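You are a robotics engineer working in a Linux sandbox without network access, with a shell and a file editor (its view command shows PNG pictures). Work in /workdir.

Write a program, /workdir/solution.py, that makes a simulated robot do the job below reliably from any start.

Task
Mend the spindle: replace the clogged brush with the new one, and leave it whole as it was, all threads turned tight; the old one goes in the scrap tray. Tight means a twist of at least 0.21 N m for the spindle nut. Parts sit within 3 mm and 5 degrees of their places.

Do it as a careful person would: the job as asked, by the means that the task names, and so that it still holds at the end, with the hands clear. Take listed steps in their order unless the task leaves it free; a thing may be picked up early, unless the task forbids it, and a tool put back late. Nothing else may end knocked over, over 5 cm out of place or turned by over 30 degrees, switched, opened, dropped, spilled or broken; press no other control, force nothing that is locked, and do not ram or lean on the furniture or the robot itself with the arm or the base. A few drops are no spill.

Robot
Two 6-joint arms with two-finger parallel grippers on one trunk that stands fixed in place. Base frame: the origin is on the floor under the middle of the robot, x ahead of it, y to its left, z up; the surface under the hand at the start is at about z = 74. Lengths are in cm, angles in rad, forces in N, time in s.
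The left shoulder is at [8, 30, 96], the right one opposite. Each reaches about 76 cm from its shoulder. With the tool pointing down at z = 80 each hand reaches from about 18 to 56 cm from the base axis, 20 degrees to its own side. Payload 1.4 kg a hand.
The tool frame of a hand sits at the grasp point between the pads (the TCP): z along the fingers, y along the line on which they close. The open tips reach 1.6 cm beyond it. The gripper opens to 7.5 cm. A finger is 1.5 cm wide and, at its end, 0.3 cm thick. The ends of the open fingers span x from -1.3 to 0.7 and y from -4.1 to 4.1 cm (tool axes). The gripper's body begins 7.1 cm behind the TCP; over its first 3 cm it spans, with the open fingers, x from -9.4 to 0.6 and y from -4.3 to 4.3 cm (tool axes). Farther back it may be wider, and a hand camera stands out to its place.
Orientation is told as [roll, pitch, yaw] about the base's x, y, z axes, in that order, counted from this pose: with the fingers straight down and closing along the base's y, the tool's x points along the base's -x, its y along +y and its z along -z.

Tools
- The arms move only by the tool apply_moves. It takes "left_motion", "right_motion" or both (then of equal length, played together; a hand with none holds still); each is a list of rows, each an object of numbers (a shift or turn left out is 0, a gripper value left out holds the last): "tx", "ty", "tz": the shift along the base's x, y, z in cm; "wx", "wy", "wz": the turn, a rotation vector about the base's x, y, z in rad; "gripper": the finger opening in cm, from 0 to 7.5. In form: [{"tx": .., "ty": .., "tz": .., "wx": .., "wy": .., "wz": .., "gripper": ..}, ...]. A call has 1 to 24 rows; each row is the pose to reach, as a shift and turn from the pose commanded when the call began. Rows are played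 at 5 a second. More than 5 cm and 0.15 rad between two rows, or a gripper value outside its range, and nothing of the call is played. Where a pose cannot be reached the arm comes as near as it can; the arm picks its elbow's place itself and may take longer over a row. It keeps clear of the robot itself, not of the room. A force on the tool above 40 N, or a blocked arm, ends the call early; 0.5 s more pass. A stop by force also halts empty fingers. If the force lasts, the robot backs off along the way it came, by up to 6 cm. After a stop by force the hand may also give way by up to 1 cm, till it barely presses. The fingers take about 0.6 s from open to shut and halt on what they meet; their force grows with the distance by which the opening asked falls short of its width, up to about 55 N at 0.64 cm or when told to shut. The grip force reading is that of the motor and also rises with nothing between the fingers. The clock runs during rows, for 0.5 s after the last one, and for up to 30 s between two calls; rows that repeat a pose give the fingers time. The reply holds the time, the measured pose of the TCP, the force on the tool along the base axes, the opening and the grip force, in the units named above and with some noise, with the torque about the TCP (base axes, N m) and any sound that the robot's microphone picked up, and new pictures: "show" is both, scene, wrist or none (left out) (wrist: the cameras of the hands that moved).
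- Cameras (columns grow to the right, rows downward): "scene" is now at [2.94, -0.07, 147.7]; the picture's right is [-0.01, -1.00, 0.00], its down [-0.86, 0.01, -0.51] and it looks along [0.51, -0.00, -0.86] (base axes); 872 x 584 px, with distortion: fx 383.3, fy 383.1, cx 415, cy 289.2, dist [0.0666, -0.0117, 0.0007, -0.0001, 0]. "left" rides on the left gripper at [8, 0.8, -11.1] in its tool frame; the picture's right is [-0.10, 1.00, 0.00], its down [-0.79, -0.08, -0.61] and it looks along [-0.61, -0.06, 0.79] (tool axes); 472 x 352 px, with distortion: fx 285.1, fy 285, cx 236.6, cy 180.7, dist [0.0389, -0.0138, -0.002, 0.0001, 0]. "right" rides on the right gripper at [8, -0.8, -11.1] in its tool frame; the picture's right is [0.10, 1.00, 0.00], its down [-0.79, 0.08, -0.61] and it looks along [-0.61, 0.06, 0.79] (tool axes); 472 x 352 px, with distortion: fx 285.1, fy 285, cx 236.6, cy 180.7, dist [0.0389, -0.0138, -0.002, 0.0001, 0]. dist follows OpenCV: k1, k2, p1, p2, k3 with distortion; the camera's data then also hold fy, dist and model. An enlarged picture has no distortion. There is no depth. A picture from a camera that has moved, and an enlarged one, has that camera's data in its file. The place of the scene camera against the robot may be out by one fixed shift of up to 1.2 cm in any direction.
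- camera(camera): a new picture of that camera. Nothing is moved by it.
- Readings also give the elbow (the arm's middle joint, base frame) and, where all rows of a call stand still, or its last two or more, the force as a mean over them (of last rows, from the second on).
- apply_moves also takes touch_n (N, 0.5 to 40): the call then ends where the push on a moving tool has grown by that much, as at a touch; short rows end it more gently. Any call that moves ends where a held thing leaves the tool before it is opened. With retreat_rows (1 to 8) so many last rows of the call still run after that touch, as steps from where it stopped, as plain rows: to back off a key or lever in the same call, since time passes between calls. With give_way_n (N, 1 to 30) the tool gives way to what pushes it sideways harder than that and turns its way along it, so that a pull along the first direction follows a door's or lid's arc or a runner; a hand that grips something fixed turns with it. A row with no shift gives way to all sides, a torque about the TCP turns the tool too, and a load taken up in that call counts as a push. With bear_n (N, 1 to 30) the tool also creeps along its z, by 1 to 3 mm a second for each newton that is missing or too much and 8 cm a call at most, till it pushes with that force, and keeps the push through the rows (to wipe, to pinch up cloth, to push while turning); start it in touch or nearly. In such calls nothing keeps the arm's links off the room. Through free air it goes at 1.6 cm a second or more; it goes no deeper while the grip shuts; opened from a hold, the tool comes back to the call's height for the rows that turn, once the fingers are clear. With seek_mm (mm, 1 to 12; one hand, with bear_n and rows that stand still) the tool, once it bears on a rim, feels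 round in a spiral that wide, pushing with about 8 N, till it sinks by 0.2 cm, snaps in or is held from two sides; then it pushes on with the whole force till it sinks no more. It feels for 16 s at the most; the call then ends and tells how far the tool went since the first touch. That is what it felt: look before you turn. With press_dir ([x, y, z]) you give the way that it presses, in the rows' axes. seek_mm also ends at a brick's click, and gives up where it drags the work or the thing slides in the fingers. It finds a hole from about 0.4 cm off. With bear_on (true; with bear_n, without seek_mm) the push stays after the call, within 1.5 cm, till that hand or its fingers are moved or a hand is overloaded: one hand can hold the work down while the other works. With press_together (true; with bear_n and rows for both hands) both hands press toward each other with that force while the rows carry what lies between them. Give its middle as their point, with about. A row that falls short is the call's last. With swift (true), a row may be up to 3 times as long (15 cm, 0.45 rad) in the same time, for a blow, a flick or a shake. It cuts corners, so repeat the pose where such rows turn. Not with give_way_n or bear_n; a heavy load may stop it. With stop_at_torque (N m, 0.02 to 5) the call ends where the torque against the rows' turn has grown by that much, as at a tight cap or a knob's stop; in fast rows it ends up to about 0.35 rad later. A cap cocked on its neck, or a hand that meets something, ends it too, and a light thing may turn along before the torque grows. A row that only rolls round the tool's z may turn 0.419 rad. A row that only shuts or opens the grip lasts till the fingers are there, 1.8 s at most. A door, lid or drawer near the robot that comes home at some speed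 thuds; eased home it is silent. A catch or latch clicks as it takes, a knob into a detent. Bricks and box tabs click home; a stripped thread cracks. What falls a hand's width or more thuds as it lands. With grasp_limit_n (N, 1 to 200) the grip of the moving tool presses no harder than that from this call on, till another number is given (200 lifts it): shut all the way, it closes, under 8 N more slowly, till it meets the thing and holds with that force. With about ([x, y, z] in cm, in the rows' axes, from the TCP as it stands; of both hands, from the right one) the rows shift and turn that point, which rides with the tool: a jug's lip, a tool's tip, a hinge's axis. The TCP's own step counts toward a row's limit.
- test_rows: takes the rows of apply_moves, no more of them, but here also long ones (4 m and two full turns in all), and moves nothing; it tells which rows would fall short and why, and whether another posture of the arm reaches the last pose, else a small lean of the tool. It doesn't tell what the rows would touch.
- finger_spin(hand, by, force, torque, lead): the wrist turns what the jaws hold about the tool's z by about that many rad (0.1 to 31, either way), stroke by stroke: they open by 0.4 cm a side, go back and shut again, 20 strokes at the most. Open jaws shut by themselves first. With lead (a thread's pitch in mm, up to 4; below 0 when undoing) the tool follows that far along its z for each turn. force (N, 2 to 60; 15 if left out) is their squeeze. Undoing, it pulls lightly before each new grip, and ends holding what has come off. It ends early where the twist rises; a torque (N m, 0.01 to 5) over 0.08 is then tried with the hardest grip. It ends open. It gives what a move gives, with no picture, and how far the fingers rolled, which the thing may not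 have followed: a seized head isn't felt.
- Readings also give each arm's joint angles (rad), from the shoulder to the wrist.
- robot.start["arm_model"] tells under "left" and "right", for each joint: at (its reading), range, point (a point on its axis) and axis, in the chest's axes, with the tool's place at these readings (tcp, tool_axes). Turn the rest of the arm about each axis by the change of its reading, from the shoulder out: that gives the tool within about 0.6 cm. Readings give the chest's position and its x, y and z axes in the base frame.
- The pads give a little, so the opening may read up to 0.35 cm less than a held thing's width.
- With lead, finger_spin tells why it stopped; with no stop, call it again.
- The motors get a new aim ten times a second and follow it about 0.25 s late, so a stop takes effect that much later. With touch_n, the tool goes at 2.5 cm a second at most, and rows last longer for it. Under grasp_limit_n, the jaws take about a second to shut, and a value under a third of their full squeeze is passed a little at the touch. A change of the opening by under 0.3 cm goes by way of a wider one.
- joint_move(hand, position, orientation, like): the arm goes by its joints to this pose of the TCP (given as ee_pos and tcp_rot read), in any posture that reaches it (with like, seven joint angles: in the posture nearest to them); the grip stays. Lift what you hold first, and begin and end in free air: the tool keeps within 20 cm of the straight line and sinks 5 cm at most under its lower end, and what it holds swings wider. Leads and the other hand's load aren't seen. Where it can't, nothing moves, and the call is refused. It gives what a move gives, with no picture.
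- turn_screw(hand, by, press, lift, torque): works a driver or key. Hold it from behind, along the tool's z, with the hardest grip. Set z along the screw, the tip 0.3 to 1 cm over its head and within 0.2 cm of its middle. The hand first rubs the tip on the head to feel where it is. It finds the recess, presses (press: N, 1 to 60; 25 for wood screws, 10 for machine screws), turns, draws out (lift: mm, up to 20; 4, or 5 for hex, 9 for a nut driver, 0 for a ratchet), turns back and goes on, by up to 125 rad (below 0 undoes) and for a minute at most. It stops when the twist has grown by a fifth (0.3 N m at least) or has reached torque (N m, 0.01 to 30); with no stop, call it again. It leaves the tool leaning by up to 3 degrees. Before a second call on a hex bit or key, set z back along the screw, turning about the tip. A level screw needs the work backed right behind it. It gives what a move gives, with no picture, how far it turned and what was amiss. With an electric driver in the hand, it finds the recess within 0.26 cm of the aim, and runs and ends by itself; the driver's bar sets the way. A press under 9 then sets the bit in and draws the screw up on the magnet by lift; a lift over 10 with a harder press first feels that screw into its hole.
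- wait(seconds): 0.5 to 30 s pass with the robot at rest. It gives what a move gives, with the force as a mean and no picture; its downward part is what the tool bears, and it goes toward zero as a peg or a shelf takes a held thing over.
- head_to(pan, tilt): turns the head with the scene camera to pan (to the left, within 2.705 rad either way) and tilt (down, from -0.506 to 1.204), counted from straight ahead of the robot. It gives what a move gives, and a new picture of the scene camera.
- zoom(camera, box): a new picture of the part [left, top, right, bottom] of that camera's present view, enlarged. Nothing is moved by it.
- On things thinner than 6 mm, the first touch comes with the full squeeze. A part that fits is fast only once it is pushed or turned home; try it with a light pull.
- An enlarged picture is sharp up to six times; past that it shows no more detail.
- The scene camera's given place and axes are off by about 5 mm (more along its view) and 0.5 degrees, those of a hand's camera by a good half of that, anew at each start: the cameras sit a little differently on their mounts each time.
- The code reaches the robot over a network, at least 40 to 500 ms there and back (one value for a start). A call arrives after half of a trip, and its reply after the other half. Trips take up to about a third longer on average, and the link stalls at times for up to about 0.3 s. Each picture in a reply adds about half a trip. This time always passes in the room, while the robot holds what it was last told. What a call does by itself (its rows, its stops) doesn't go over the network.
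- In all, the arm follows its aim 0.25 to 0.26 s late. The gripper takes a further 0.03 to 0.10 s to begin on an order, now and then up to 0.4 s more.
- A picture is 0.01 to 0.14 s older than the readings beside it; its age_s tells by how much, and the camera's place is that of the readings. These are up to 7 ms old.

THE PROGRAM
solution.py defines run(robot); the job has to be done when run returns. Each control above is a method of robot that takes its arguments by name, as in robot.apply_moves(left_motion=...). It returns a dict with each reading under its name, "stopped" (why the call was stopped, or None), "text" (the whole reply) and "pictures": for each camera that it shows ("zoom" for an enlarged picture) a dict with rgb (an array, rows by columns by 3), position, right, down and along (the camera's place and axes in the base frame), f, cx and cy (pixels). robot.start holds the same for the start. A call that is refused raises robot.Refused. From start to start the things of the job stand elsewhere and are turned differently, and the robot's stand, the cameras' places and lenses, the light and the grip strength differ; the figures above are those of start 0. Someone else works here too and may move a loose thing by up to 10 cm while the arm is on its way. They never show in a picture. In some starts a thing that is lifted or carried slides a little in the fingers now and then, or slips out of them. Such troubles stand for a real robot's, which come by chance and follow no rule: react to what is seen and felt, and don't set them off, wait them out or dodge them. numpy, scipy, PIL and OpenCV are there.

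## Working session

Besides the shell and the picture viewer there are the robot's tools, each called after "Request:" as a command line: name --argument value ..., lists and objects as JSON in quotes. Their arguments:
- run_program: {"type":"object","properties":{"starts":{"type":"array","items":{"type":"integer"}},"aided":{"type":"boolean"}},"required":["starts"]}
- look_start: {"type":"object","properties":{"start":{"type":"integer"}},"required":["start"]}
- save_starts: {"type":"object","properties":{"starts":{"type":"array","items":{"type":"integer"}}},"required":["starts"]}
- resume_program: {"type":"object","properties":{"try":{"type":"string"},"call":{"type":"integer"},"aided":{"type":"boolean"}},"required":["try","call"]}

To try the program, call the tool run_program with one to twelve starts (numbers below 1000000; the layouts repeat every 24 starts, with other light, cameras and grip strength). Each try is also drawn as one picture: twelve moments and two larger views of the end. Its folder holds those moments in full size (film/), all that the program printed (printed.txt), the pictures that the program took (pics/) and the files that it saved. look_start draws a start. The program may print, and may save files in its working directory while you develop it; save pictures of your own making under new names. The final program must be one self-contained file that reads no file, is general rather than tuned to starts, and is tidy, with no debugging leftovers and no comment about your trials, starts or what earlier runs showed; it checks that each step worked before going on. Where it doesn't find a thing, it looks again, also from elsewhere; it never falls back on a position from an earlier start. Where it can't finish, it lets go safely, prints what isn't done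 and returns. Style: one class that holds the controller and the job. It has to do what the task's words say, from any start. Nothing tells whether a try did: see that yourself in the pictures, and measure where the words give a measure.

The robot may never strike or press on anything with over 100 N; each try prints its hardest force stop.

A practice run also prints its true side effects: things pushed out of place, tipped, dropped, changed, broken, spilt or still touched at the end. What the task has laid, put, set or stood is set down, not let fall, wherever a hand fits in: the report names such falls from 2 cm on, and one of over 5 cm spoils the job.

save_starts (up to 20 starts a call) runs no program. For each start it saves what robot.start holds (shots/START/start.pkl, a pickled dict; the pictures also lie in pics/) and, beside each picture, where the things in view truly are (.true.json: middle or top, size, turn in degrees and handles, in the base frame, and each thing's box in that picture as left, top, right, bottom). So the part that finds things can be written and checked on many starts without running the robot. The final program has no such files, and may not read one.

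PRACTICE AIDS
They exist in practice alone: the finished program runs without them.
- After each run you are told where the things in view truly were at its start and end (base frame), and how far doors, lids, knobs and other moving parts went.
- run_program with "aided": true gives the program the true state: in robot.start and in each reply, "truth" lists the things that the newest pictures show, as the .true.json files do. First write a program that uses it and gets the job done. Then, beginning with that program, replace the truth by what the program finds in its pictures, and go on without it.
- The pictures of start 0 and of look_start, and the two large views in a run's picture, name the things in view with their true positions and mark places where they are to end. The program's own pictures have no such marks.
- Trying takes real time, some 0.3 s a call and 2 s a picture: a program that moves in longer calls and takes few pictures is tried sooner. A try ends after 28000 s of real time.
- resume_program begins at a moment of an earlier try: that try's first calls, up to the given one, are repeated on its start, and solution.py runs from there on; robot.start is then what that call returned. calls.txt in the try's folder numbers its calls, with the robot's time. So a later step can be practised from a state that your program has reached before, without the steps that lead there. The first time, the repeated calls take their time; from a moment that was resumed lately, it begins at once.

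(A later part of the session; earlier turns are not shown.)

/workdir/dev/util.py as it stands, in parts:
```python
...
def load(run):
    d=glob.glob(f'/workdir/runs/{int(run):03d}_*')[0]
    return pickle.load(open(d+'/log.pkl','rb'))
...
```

View /workdir/view/a.png

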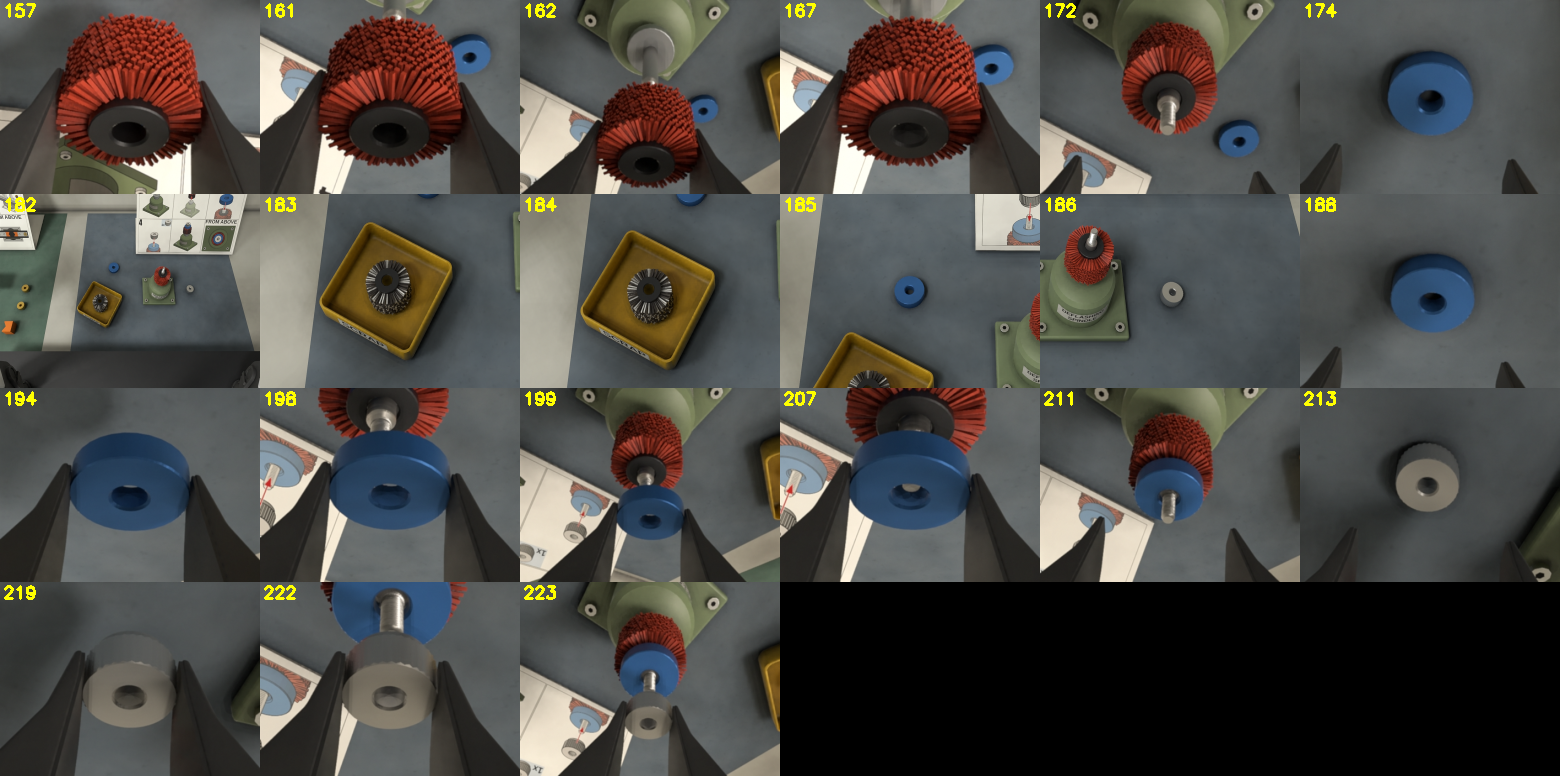

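Request:
run_program --starts '[124,125,126,127,128,129,130,131,132,133,134,135]'

```text
start 124: the program ran to its end; ended at 567 s after 288 calls; force stops 0; side effects: none; picture: runs/026_start124/film.png
truly, at the start (base frame, cm): new brush middle [31.2, -15.0, 76.0], turned -98.0 degrees; clamp flange middle [44.3, -6.0, 87.7], turned -90.0 degrees; spindle nut middle [44.3, -6.0, 89.1], turned -90.0 degrees; clogged brush middle [44.3, -6.0, 85.2], turned -90.0 degrees; scrap top [35.0, 13.3, 74.4], turned -58.0 degrees; brass thumb nut middle [38.5, 46.5, 74.8], turned -90.0 degrees; scrap tray middle [35.0, 13.3, 75.6], turned -58.0 degrees; brass thumb nut middle [45.1, 46.5, 74.8], turned -90.0 degrees; finger pad middle [30.8, 48.4, 75.5], turned -90.0 degrees; gripper finger middle [30.8, 58.9, 78.0], turned -90.0 degrees; leaflet middle [65.5, -2.0, 87.3], turned -100.0 degrees
truly, at the end (base frame, cm): new brush middle [44.3, -6.0, 85.2], turned -102.0 degrees; clamp flange middle [44.3, -6.0, 87.7], turned -99.0 degrees; spindle nut middle [44.3, -6.0, 89.1], turned 54.0 degrees; clogged brush middle [35.4, 13.7, 76.4], turned -61.0 degrees; scrap top [35.0, 13.3, 74.4], turned -58.0 degrees; finger pad middle [30.8, 48.4, 75.5], turned -90.0 degrees; brass thumb nut middle [38.5, 46.5, 74.8], turned -90.0 degrees; gripper finger middle [30.8, 58.9, 78.0], turned -90.0 degrees; brass thumb nut middle [45.1, 46.5, 74.8], turned -90.0 degrees; scrap tray middle [35.0, 13.3, 75.6], turned -58.0 degrees; gripper finger middle [30.8, 77.1, 78.0], turned 90.0 degrees
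Setback: the spindle nut did not come up (stopped in row 9 (right hand): the held thing left the tool; the commanded pose is now the measured one).
The nut took a twist of 0.44 N m.
The spindle is whole with its new brush, and the clogged one is in the scrap tray.

start 125: the program ran to its end; ended at 518 s after 279 calls; force stops 0; side effects: none; picture: runs/026_start125/film.png
truly, at the start (base frame, cm): new brush middle [41.3, -11.2, 76.0], turned -173.0 degrees; clamp flange middle [44.3, -1.0, 87.7], turned -90.0 degrees; spindle nut middle [44.3, -1.0, 89.1], turned -90.0 degrees; clogged brush middle [44.3, -1.0, 85.2], turned -90.0 degrees; scrap top [37.9, 14.2, 74.4], turned -88.0 degrees; scrap tray middle [37.9, 14.2, 75.6], turned -88.0 degrees; brass thumb nut middle [38.5, 51.5, 74.8], turned -90.0 degrees; brass thumb nut middle [45.1, 51.5, 74.8], turned -90.0 degrees; finger pad middle [30.8, 53.4, 75.5], turned -90.0 degrees; leaflet middle [65.3, -1.5, 87.3], turned -108.0 degrees; gripper finger middle [30.8, 63.9, 78.0], turned -90.0 degrees
truly, at the end (base frame, cm): new brush middle [44.3, -1.0, 85.2], turned -150.0 degrees; clamp flange middle [44.3, -1.0, 87.7], turned -117.0 degrees; spindle nut middle [44.3, -1.0, 89.1], turned -34.0 degrees; clogged brush middle [38.4, 14.2, 76.4], turned -88.0 degrees; scrap top [37.9, 14.2, 74.4], turned -88.0 degrees; finger pad middle [30.8, 53.4, 75.5], turned -90.0 degrees; brass thumb nut middle [38.5, 51.5, 74.8], turned -90.0 degrees; brass thumb nut middle [45.1, 51.5, 74.8], turned -90.0 degrees; gripper finger middle [30.8, 63.9, 78.0], turned -90.0 degrees; scrap tray middle [37.9, 14.2, 75.6], turned -88.0 degrees
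Setback: the new brush is not where it was.
The nut took a twist of 0.43 N m.
The spindle is whole with its new brush, and the clogged one is in the scrap tray.

start 126: the program ran to its end; ended at 488 s after 263 calls; force stops 0; side effects: none; picture: runs/026_start126/film.png
truly, at the start (base frame, cm): new brush middle [39.4, -11.8, 76.0], turned -140.0 degrees; clamp flange middle [39.3, 4.0, 87.7], turned -90.0 degrees; spindle nut middle [39.3, 4.0, 89.1], turned -90.0 degrees; clogged brush middle [39.3, 4.0, 85.2], turned -90.0 degrees; scrap top [38.3, 20.2, 74.4], turned -71.0 degrees; scrap tray middle [38.3, 20.2, 75.6], turned -71.0 degrees; brass thumb nut middle [40.1, 56.5, 74.8], turned -90.0 degrees; leaflet middle [62.9, 6.0, 87.3], turned -104.0 degrees; gripper finger middle [25.8, 68.9, 78.0], turned -90.0 degrees
truly, at the end (base frame, cm): new brush middle [39.3, 4.0, 85.2], turned -127.0 degrees; clamp flange middle [39.3, 4.0, 87.7], turned -90.0 degrees; spindle nut middle [39.3, 4.0, 89.1], turned -43.0 degrees; clogged brush middle [38.7, 20.2, 76.4], turned -68.0 degrees; scrap top [38.3, 20.2, 74.4], turned -71.0 degrees; finger pad middle [25.8, 58.4, 75.5], turned -90.0 degrees; brass thumb nut middle [33.5, 56.5, 74.8], turned -90.0 degrees; brass thumb nut middle [40.1, 56.5, 74.8], turned -90.0 degrees; scrap tray middle [38.3, 20.2, 75.6], turned -71.0 degrees; gripper finger middle [25.8, 68.9, 78.0], turned -90.0 degrees
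The nut took a twist of 0.43 N m.
The spindle is whole with its new brush, and the clogged one is in the scrap tray.

start 127: the program ran to its end; ended at 545 s after 274 calls; force stops 0; side effects: none; picture: runs/026_start127/film.png
truly, at the start (base frame, cm): new brush middle [42.4, -16.3, 76.0], turned -101.0 degrees; clamp flange middle [39.3, 4.0, 87.7], turned -90.0 degrees; spindle nut middle [39.3, 4.0, 89.1], turned -90.0 degrees; clogged brush middle [39.3, 4.0, 85.2], turned -90.0 degrees; scrap top [24.5, 19.7, 74.4], turned -64.0 degrees; scrap tray middle [24.5, 19.7, 75.6], turned -64.0 degrees; leaflet middle [57.6, 14.0, 87.3], turned -83.0 degrees; brass thumb nut middle [40.1, 56.5, 74.8], turned -90.0 degrees; brass thumb nut middle [33.5, 56.5, 74.8], turned -90.0 degrees; gripper finger middle [25.8, 68.9, 78.0], turned -90.0 degrees
truly, at the end (base frame, cm): new brush middle [39.3, 4.0, 85.2], turned -76.0 degrees; clamp flange middle [39.3, 4.0, 87.7], turned -89.0 degrees; spindle nut middle [39.3, 4.0, 89.1], turned -43.0 degrees; clogged brush middle [24.7, 20.0, 76.4], turned -66.0 degrees; scrap top [24.5, 19.7, 74.4], turned -64.0 degrees; finger pad middle [25.8, 58.4, 75.5], turned -90.0 degrees; brass thumb nut middle [33.5, 56.5, 74.8], turned -90.0 degrees; brass thumb nut middle [40.1, 56.5, 74.8], turned -90.0 degrees; scrap tray middle [24.5, 19.7, 75.6], turned -64.0 degrees; gripper finger middle [25.8, 68.9, 78.0], turned -90.0 degrees; leaflet middle [57.6, 14.0, 87.3], turned -83.0 degrees
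The nut took a twist of 0.52 N m.
The spindle is whole with its new brush, and the clogged one is in the scrap tray.

start 128: the program ran to its end; ended at 501 s after 265 calls; force stops 0; side effects: none; picture: runs/026_start128/film.png
truly, at the start (base frame, cm): new brush middle [41.7, -16.6, 76.0], turned 64.0 degrees; clamp flange middle [44.3, -6.0, 87.7], turned -90.0 degrees; spindle nut middle [44.3, -6.0, 89.1], turned -90.0 degrees; clogged brush middle [44.3, -6.0, 85.2], turned -90.0 degrees; scrap top [32.6, 8.2, 74.4], turned -127.0 degrees; brass thumb nut middle [38.5, 46.5, 74.8], turned -90.0 degrees; brass thumb nut middle [45.1, 46.5, 74.8], turned -90.0 degrees; finger pad middle [30.8, 48.4, 75.5], turned -90.0 degrees; scrap tray middle [32.6, 8.2, 75.6], turned -127.0 degrees; gripper finger middle [30.8, 58.9, 78.0], turned -90.0 degrees; leaflet middle [68.6, -10.2, 87.3], turned -84.0 degrees
truly, at the end (base frame, cm): new brush middle [44.3, -6.0, 85.2], turned 37.0 degrees; clamp flange middle [44.3, -6.0, 87.7], turned -91.0 degrees; spindle nut middle [44.3, -6.0, 89.1], turned -41.0 degrees; clogged brush middle [31.5, 8.9, 76.4], turned -75.0 degrees; scrap top [32.6, 8.2, 74.4], turned -127.0 degrees; finger pad middle [30.8, 48.4, 75.5], turned -90.0 degrees; brass thumb nut middle [38.5, 46.5, 74.8], turned -90.0 degrees; gripper finger middle [30.8, 58.9, 78.0], turned -90.0 degrees; brass thumb nut middle [45.1, 46.5, 74.8], turned -90.0 degrees; gripper finger middle [30.8, 77.1, 78.0], turned 90.0 degrees; scrap tray middle [32.6, 8.2, 75.6], turned -127.0 degrees
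The nut took a twist of 0.44 N m.
The spindle is whole with its new brush, and the clogged one is in the scrap tray.

start 129: the program ran to its end; ended at 556 s after 270 calls; force stops 0; side effects: none; picture: runs/026_start129/film.png
truly, at the start (base frame, cm): new brush middle [41.0, -9.8, 76.0], turned 13.0 degrees; clamp flange middle [49.3, 9.0, 87.7], turned -90.0 degrees; spindle nut middle [49.3, 9.0, 89.1], turned -90.0 degrees; clogged brush middle [49.3, 9.0, 85.2], turned -90.0 degrees; scrap top [37.0, 26.7, 74.4], turned -91.0 degrees; scrap tray middle [37.0, 26.7, 75.6], turned -91.0 degrees; leaflet middle [67.7, 13.8, 87.3], turned -94.0 degrees
truly, at the end (base frame, cm): new brush middle [49.3, 9.0, 85.2], turned 36.0 degrees; clamp flange middle [49.3, 9.0, 87.7], turned -98.0 degrees; spindle nut middle [49.3, 9.0, 89.1], turned -40.0 degrees; clogged brush middle [37.3, 26.8, 76.4], turned -70.0 degrees; scrap top [37.0, 26.7, 74.4], turned -91.0 degrees; scrap tray middle [37.0, 26.7, 75.6], turned -91.0 degrees; finger pad middle [35.8, 63.4, 75.5], turned -90.0 degrees; brass thumb nut middle [43.5, 61.5, 74.8], turned -90.0 degrees; brass thumb nut middle [50.1, 61.5, 74.8], turned -90.0 degrees; gripper finger middle [35.8, 73.9, 78.0], turned -90.0 degrees
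The nut took a twist of 0.45 N m.
The spindle is whole with its new brush, and the clogged one is in the scrap tray.

start 130: the program ran to its end; ended at 688 s after 305 calls; force stops 0; side effects: none; picture: runs/026_start130/film.png
truly, at the start (base frame, cm): new brush middle [51.8, 9.5, 76.0], turned 54.0 degrees; clamp flange middle [44.3, -1.0, 87.7], turned -90.0 degrees; spindle nut middle [44.3, -1.0, 89.1], turned -90.0 degrees; clogged brush middle [44.3, -1.0, 85.2], turned -90.0 degrees; scrap top [34.8, -16.1, 74.4], turned 136.0 degrees; scrap tray middle [34.8, -16.1, 75.6], turned 136.0 degrees; brass thumb nut middle [38.5, 51.5, 74.8], turned -90.0 degrees; brass thumb nut middle [45.1, 51.5, 74.8], turned -90.0 degrees; finger pad middle [30.8, 53.4, 75.5], turned -90.0 degrees; leaflet middle [70.0, 1.0, 87.3], turned -94.0 degrees
truly, at the end (base frame, cm): new brush middle [44.3, -1.0, 85.2], turned 27.0 degrees; clamp flange middle [44.3, -1.0, 87.7], turned -84.0 degrees; spindle nut middle [44.3, -1.0, 89.1], turned 118.0 degrees; clogged brush middle [35.0, -16.0, 76.4], turned -111.0 degrees; scrap top [34.8, -16.1, 74.4], turned 136.0 degrees; finger pad middle [30.8, 53.4, 75.5], turned -90.0 degrees; brass thumb nut middle [38.5, 51.5, 74.8], turned -90.0 degrees; brass thumb nut middle [45.1, 51.5, 74.8], turned -90.0 degrees; gripper finger middle [30.8, 63.9, 78.0], turned -90.0 degrees; scrap tray middle [34.8, -16.1, 75.6], turned 136.0 degrees
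Setback: the new brush is not where it was.
The nut took a twist of 0.45 N m.
The spindle is whole with its new brush, and the clogged one is in the scrap tray.

start 131: the program ran to its end; ended at 516 s after 267 calls; force stops 0; side effects: none; picture: runs/026_start131/film.png
truly, at the start (base frame, cm): new brush middle [40.0, -19.4, 76.0], turned 162.0 degrees; clamp flange middle [39.3, 4.0, 87.7], turned -90.0 degrees; spindle nut middle [39.3, 4.0, 89.1], turned -90.0 degrees; clogged brush middle [39.3, 4.0, 85.2], turned -90.0 degrees; scrap top [37.4, 22.5, 74.4], turned -86.0 degrees; scrap tray middle [37.4, 22.5, 75.6], turned -86.0 degrees; brass thumb nut middle [40.1, 56.5, 74.8], turned -90.0 degrees; leaflet middle [61.1, -2.8, 87.3], turned -97.0 degrees; gripper finger middle [25.8, 68.9, 78.0], turned -90.0 degrees
truly, at the end (base frame, cm): new brush middle [39.3, 4.0, 85.2], turned -169.0 degrees; clamp flange middle [39.3, 4.0, 87.7], turned -86.0 degrees; spindle nut middle [39.3, 4.0, 89.1], turned -42.0 degrees; clogged brush middle [37.9, 22.6, 76.4], turned -77.0 degrees; scrap top [37.4, 22.5, 74.4], turned -86.0 degrees; finger pad middle [25.8, 58.4, 75.5], turned -90.0 degrees; brass thumb nut middle [33.5, 56.5, 74.8], turned -90.0 degrees; brass thumb nut middle [40.1, 56.5, 74.8], turned -90.0 degrees; scrap tray middle [37.4, 22.5, 75.6], turned -86.0 degrees; gripper finger middle [25.8, 68.9, 78.0], turned -90.0 degrees
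The nut took a twist of 0.42 N m.
The spindle is whole with its new brush, and the clogged one is in the scrap tray.

start 132: the program ran to its end; ended at 543 s after 286 calls; force stops 0; side effects: none; picture: runs/026_start132/film.png
truly, at the start (base frame, cm): new brush middle [45.2, -21.4, 76.0], turned 92.0 degrees; clamp flange middle [44.3, -1.0, 87.7], turned -90.0 degrees; spindle nut middle [44.3, -1.0, 89.1], turned -90.0 degrees; clogged brush middle [44.3, -1.0, 85.2], turned -90.0 degrees; scrap top [30.4, 8.6, 74.4], turned -86.0 degrees; brass thumb nut middle [38.5, 51.5, 74.8], turned -90.0 degrees; brass thumb nut middle [45.1, 51.5, 74.8], turned -90.0 degrees; scrap tray middle [30.4, 8.6, 75.6], turned -86.0 degrees; finger pad middle [30.8, 53.4, 75.5], turned -90.0 degrees; leaflet middle [64.0, 3.9, 87.3], turned -79.0 degrees
truly, at the end (base frame, cm): new brush middle [44.3, -1.0, 85.2], turned 116.0 degrees; clamp flange middle [44.3, -1.0, 87.7], turned -97.0 degrees; spindle nut middle [44.3, -1.0, 89.1], turned -13.0 degrees; clogged brush middle [30.4, 9.2, 76.4], turned -79.0 degrees; scrap top [30.4, 8.6, 74.4], turned -86.0 degrees; finger pad middle [30.8, 53.4, 75.5], turned -90.0 degrees; brass thumb nut middle [38.5, 51.5, 74.8], turned -90.0 degrees; brass thumb nut middle [45.1, 51.5, 74.8], turned -90.0 degrees; gripper finger middle [30.8, 63.9, 78.0], turned -90.0 degrees; scrap tray middle [30.4, 8.6, 75.6], turned -86.0 degrees; gripper finger middle [30.8, 82.1, 78.0], turned 90.0 degrees
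The nut took a twist of 0.44 N m.
The spindle is whole with its new brush, and the clogged one is in the scrap tray.

start 133: the program ran to its end; ended at 584 s after 308 calls; force stops 0; side effects: none; picture: runs/026_start133/film.png
truly, at the start (base frame, cm): new brush middle [33.5, -20.4, 76.0], turned -68.0 degrees; clamp flange middle [39.3, -6.0, 87.7], turned -90.0 degrees; spindle nut middle [39.3, -6.0, 89.1], turned -90.0 degrees; clogged brush middle [39.3, -6.0, 85.2], turned -90.0 degrees; scrap top [33.5, 14.3, 74.4], turned -72.0 degrees; scrap tray middle [33.5, 14.3, 75.6], turned -72.0 degrees; brass thumb nut middle [40.1, 46.5, 74.8], turned -90.0 degrees; brass thumb nut middle [33.5, 46.5, 74.8], turned -90.0 degrees; leaflet middle [57.7, -14.6, 87.3], turned -94.0 degrees; finger pad middle [25.8, 48.4, 75.5], turned -90.0 degrees
truly, at the end (base frame, cm): new brush middle [39.3, -6.0, 85.2], turned -50.0 degrees; clamp flange middle [39.3, -6.0, 87.7], turned -160.0 degrees; spindle nut middle [39.3, -6.0, 89.1], turned -54.0 degrees; clogged brush middle [33.6, 14.9, 76.4], turned -68.0 degrees; scrap top [33.5, 14.3, 74.4], turned -72.0 degrees; finger pad middle [25.8, 48.4, 75.5], turned -90.0 degrees; brass thumb nut middle [33.5, 46.5, 74.8], turned -90.0 degrees; brass thumb nut middle [40.1, 46.5, 74.8], turned -90.0 degrees; gripper finger middle [25.8, 58.9, 78.0], turned -90.0 degrees; scrap tray middle [33.5, 14.3, 75.6], turned -72.0 degrees; gripper finger middle [25.8, 77.1, 78.0], turned 90.0 degrees; leaflet middle [57.7, -14.6, 87.3], turned -94.0 degrees
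Setback: the clamp flange did not come up (stopped in row 9 (right hand): the held thing left the tool; the commanded pose is now the measured one).
Setback: the clamp flange did not come up (stopped in row 9 (right hand): the held thing left the tool; the commanded pose is now the measured one).
Setback: the hand was stopped on its way (stopped in row 8 (right hand): the held thing left the tool; the commanded pose is now the measured one).
The nut took a twist of 0.45 N m.
The spindle is whole with its new brush, and the clogged one is in the scrap tray.

start 134: the program ran to its end; ended at 527 s after 271 calls; force stops 0; side effects: none; picture: runs/026_start134/film.png
truly, at the start (base frame, cm): new brush middle [36.5, -15.5, 76.0], turned 15.0 degrees; clamp flange middle [39.3, 4.0, 87.7], turned -90.0 degrees; spindle nut middle [39.3, 4.0, 89.1], turned -90.0 degrees; clogged brush middle [39.3, 4.0, 85.2], turned -90.0 degrees; scrap top [25.8, 16.5, 74.4], turned -109.0 degrees; scrap tray middle [25.8, 16.5, 75.6], turned -109.0 degrees; brass thumb nut middle [40.1, 56.5, 74.8], turned -90.0 degrees; brass thumb nut middle [33.5, 56.5, 74.8], turned -90.0 degrees; leaflet middle [59.2, 7.2, 87.3], turned -84.0 degrees; gripper finger middle [25.8, 68.9, 78.0], turned -90.0 degrees
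truly, at the end (base frame, cm): new brush middle [39.3, 4.0, 85.2], turned 33.0 degrees; clamp flange middle [39.3, 4.0, 87.7], turned -87.0 degrees; spindle nut middle [39.3, 4.0, 89.1], turned -44.0 degrees; clogged brush middle [26.5, 16.1, 76.4], turned -106.0 degrees; scrap top [25.8, 16.5, 74.4], turned -109.0 degrees; finger pad middle [25.8, 58.4, 75.5], turned -90.0 degrees; brass thumb nut middle [33.5, 56.5, 74.8], turned -90.0 degrees; brass thumb nut middle [40.1, 56.5, 74.8], turned -90.0 degrees; scrap tray middle [25.8, 16.5, 75.6], turned -109.0 degrees; gripper finger middle [25.8, 68.9, 78.0], turned -90.0 degrees
The nut took a twist of 0.46 N m.
The spindle is whole with its new brush, and the clogged one is in the scrap tray.

start 135: the program ran to its end; ended at 540 s after 257 calls; force stops 0; side effects: none; picture: runs/026_start135/film.png
truly, at the start (base frame, cm): new brush middle [33.3, -13.7, 76.0], turned 104.0 degrees; clamp flange middle [44.3, -1.0, 87.7], turned -90.0 degrees; spindle nut middle [44.3, -1.0, 89.1], turned -90.0 degrees; clogged brush middle [44.3, -1.0, 85.2], turned -90.0 degrees; scrap top [35.2, 13.5, 74.4], turned -83.0 degrees; scrap tray middle [35.2, 13.5, 75.6], turned -83.0 degrees; brass thumb nut middle [38.5, 51.5, 74.8], turned -90.0 degrees; brass thumb nut middle [45.1, 51.5, 74.8], turned -90.0 degrees; finger pad middle [30.8, 53.4, 75.5], turned -90.0 degrees; leaflet middle [62.5, -12.2, 87.3], turned -91.0 degrees
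truly, at the end (base frame, cm): new brush middle [44.3, -1.0, 85.2], turned 111.0 degrees; clamp flange middle [44.3, -1.0, 87.7], turned -81.0 degrees; spindle nut middle [44.3, -1.0, 89.1], turned -45.0 degrees; clogged brush middle [35.2, 13.9, 76.4], turned -81.0 degrees; scrap top [35.2, 13.5, 74.4], turned -83.0 degrees; finger pad middle [30.8, 53.4, 75.5], turned -90.0 degrees; brass thumb nut middle [38.5, 51.5, 74.8], turned -90.0 degrees; brass thumb nut middle [45.1, 51.5, 74.8], turned -90.0 degrees; gripper finger middle [30.8, 63.9, 78.0], turned -90.0 degrees; scrap tray middle [35.2, 13.5, 75.6], turned -83.0 degrees; gripper finger middle [30.8, 82.1, 78.0], turned 90.0 degrees
The nut took a twist of 0.41 N m.
The spindle is whole with its new brush, and the clogged one is in the scrap tray.
```

```bash
cd /workdir && cmp solution.py keep/final_b.py && cmp solution.py runs/026_start135/solution.py && echo "file unchanged" && python dev/tidy.py | head -3 && grep -n -i -E "truth|pickle|open\(|debug|trial|run [0-9]|start [0-9]|TODO" solution.py; grep -c "^class " solution.py; grep -n "^class \|^def run" solution.py
python - <<'EOF'
import glob,cv2,numpy as np,json
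ims=[]
for d in sorted(glob.glob('/workdir/runs/026_*')):
    fs=sorted(glob.glob(d+'/pics/*_zoom.png'))
    best=[f for f in fs[-6:] if json.load(open(f[:-4]+'.json'))['position'][2]>130]
    f=min(best,key=lambda f:json.load(open(f[:-4]+'.json'))['f'])
    im=cv2.resize(cv2.imread(f),(400,268),interpolation=cv2.INTER_AREA); cv2.putText(im,d[-3:],(4,20),0,.7,(0,255,255),2); ims.append(im)
cv2.imwrite('/workdir/view/a.png',np.vstack([np.hstack(ims[i:i+4]) for i in range(0,12,4)]))
EOF
```

```text
file unchanged
lines 1830 longest 120
unused ['__init__']
undefined top x
2
776:class Setback(Exception):
798:class SpindleJob:
1829:def run(robot):
```

View /workdir/view/a.png

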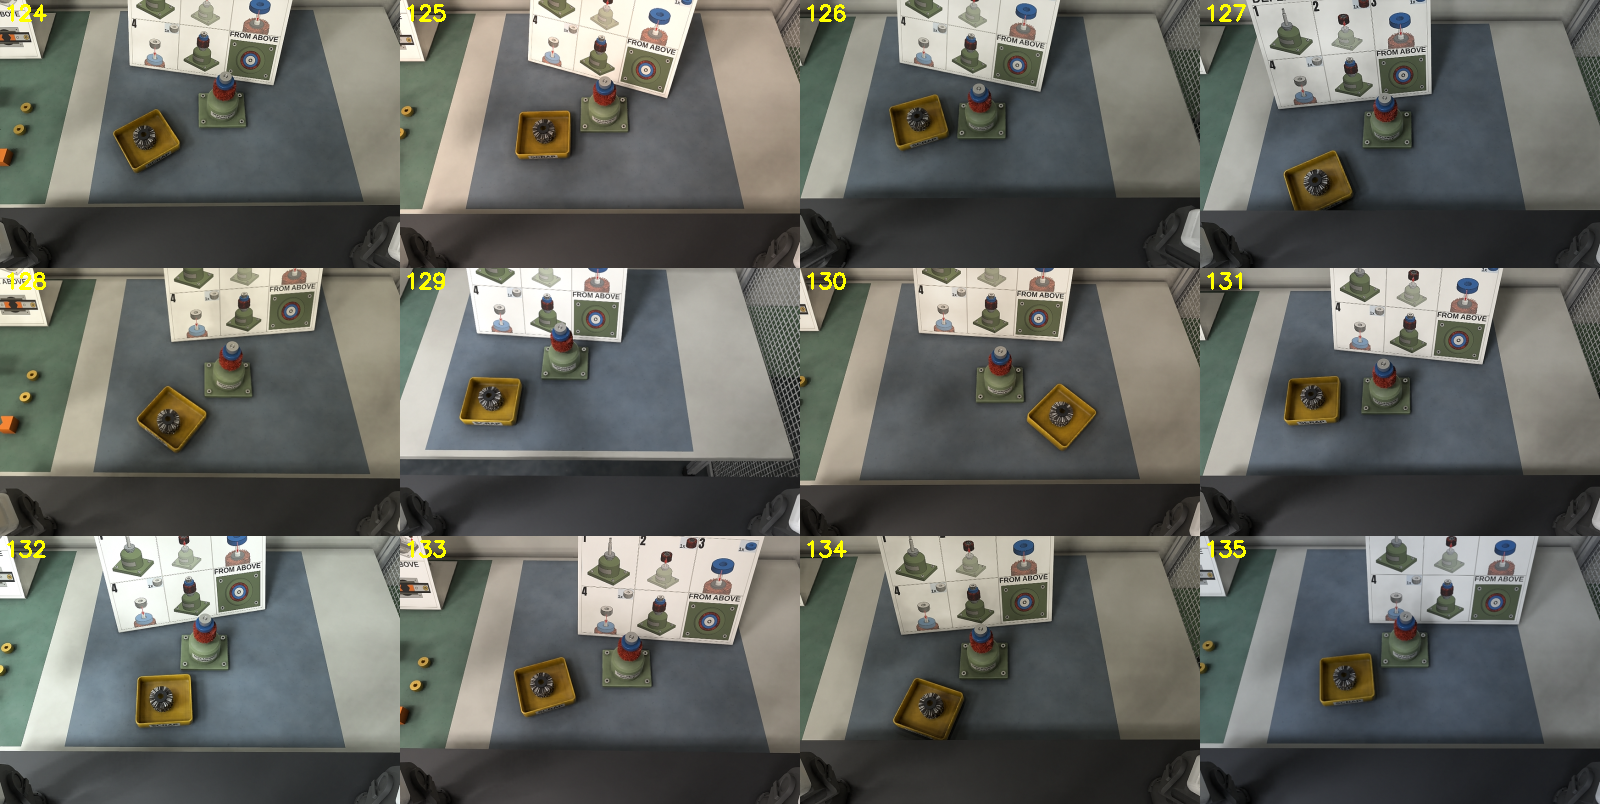

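View /workdir/runs/026_start133/film.png

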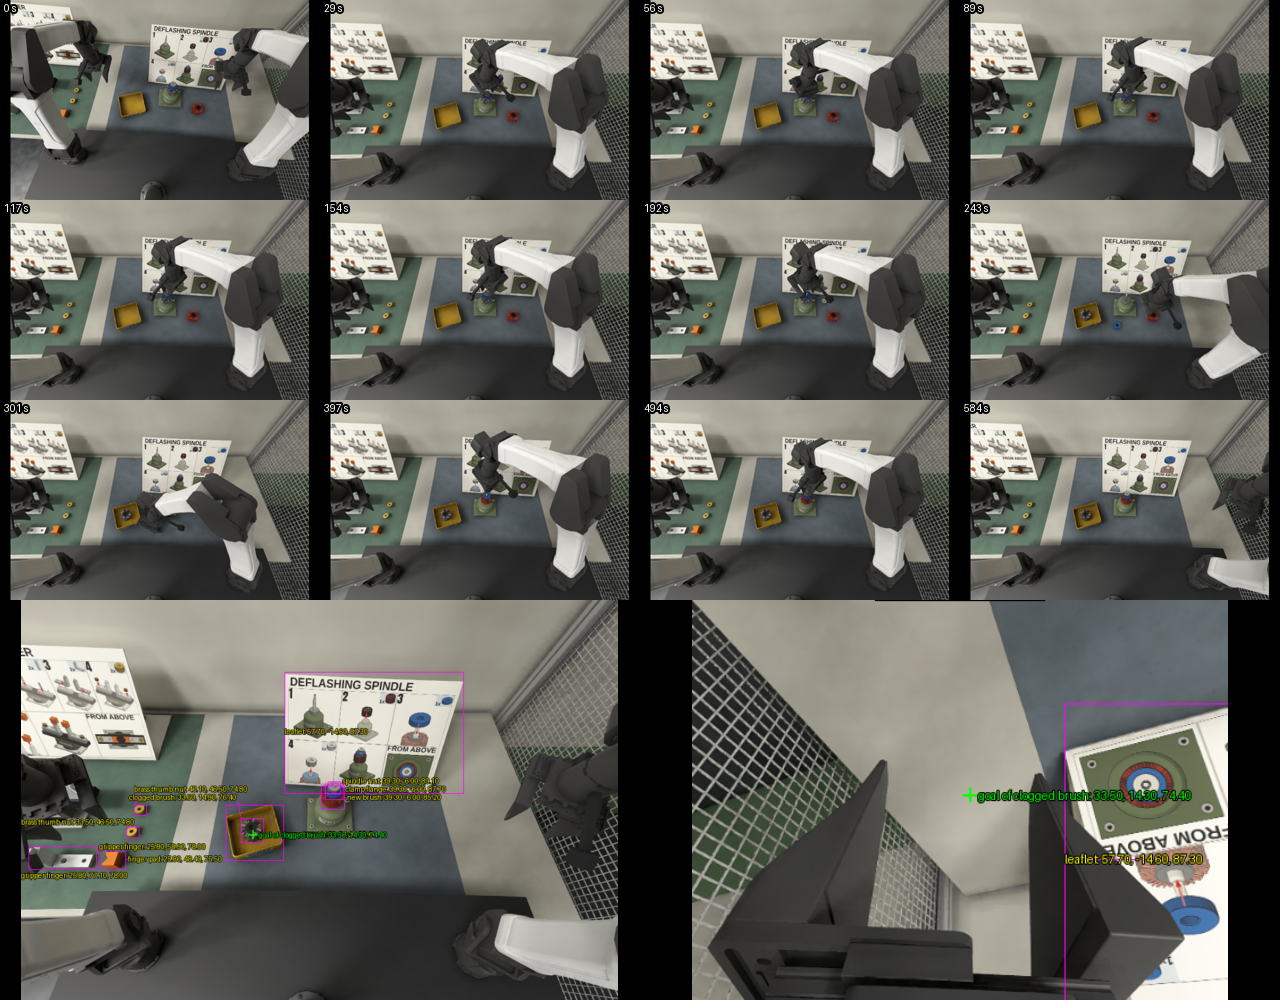

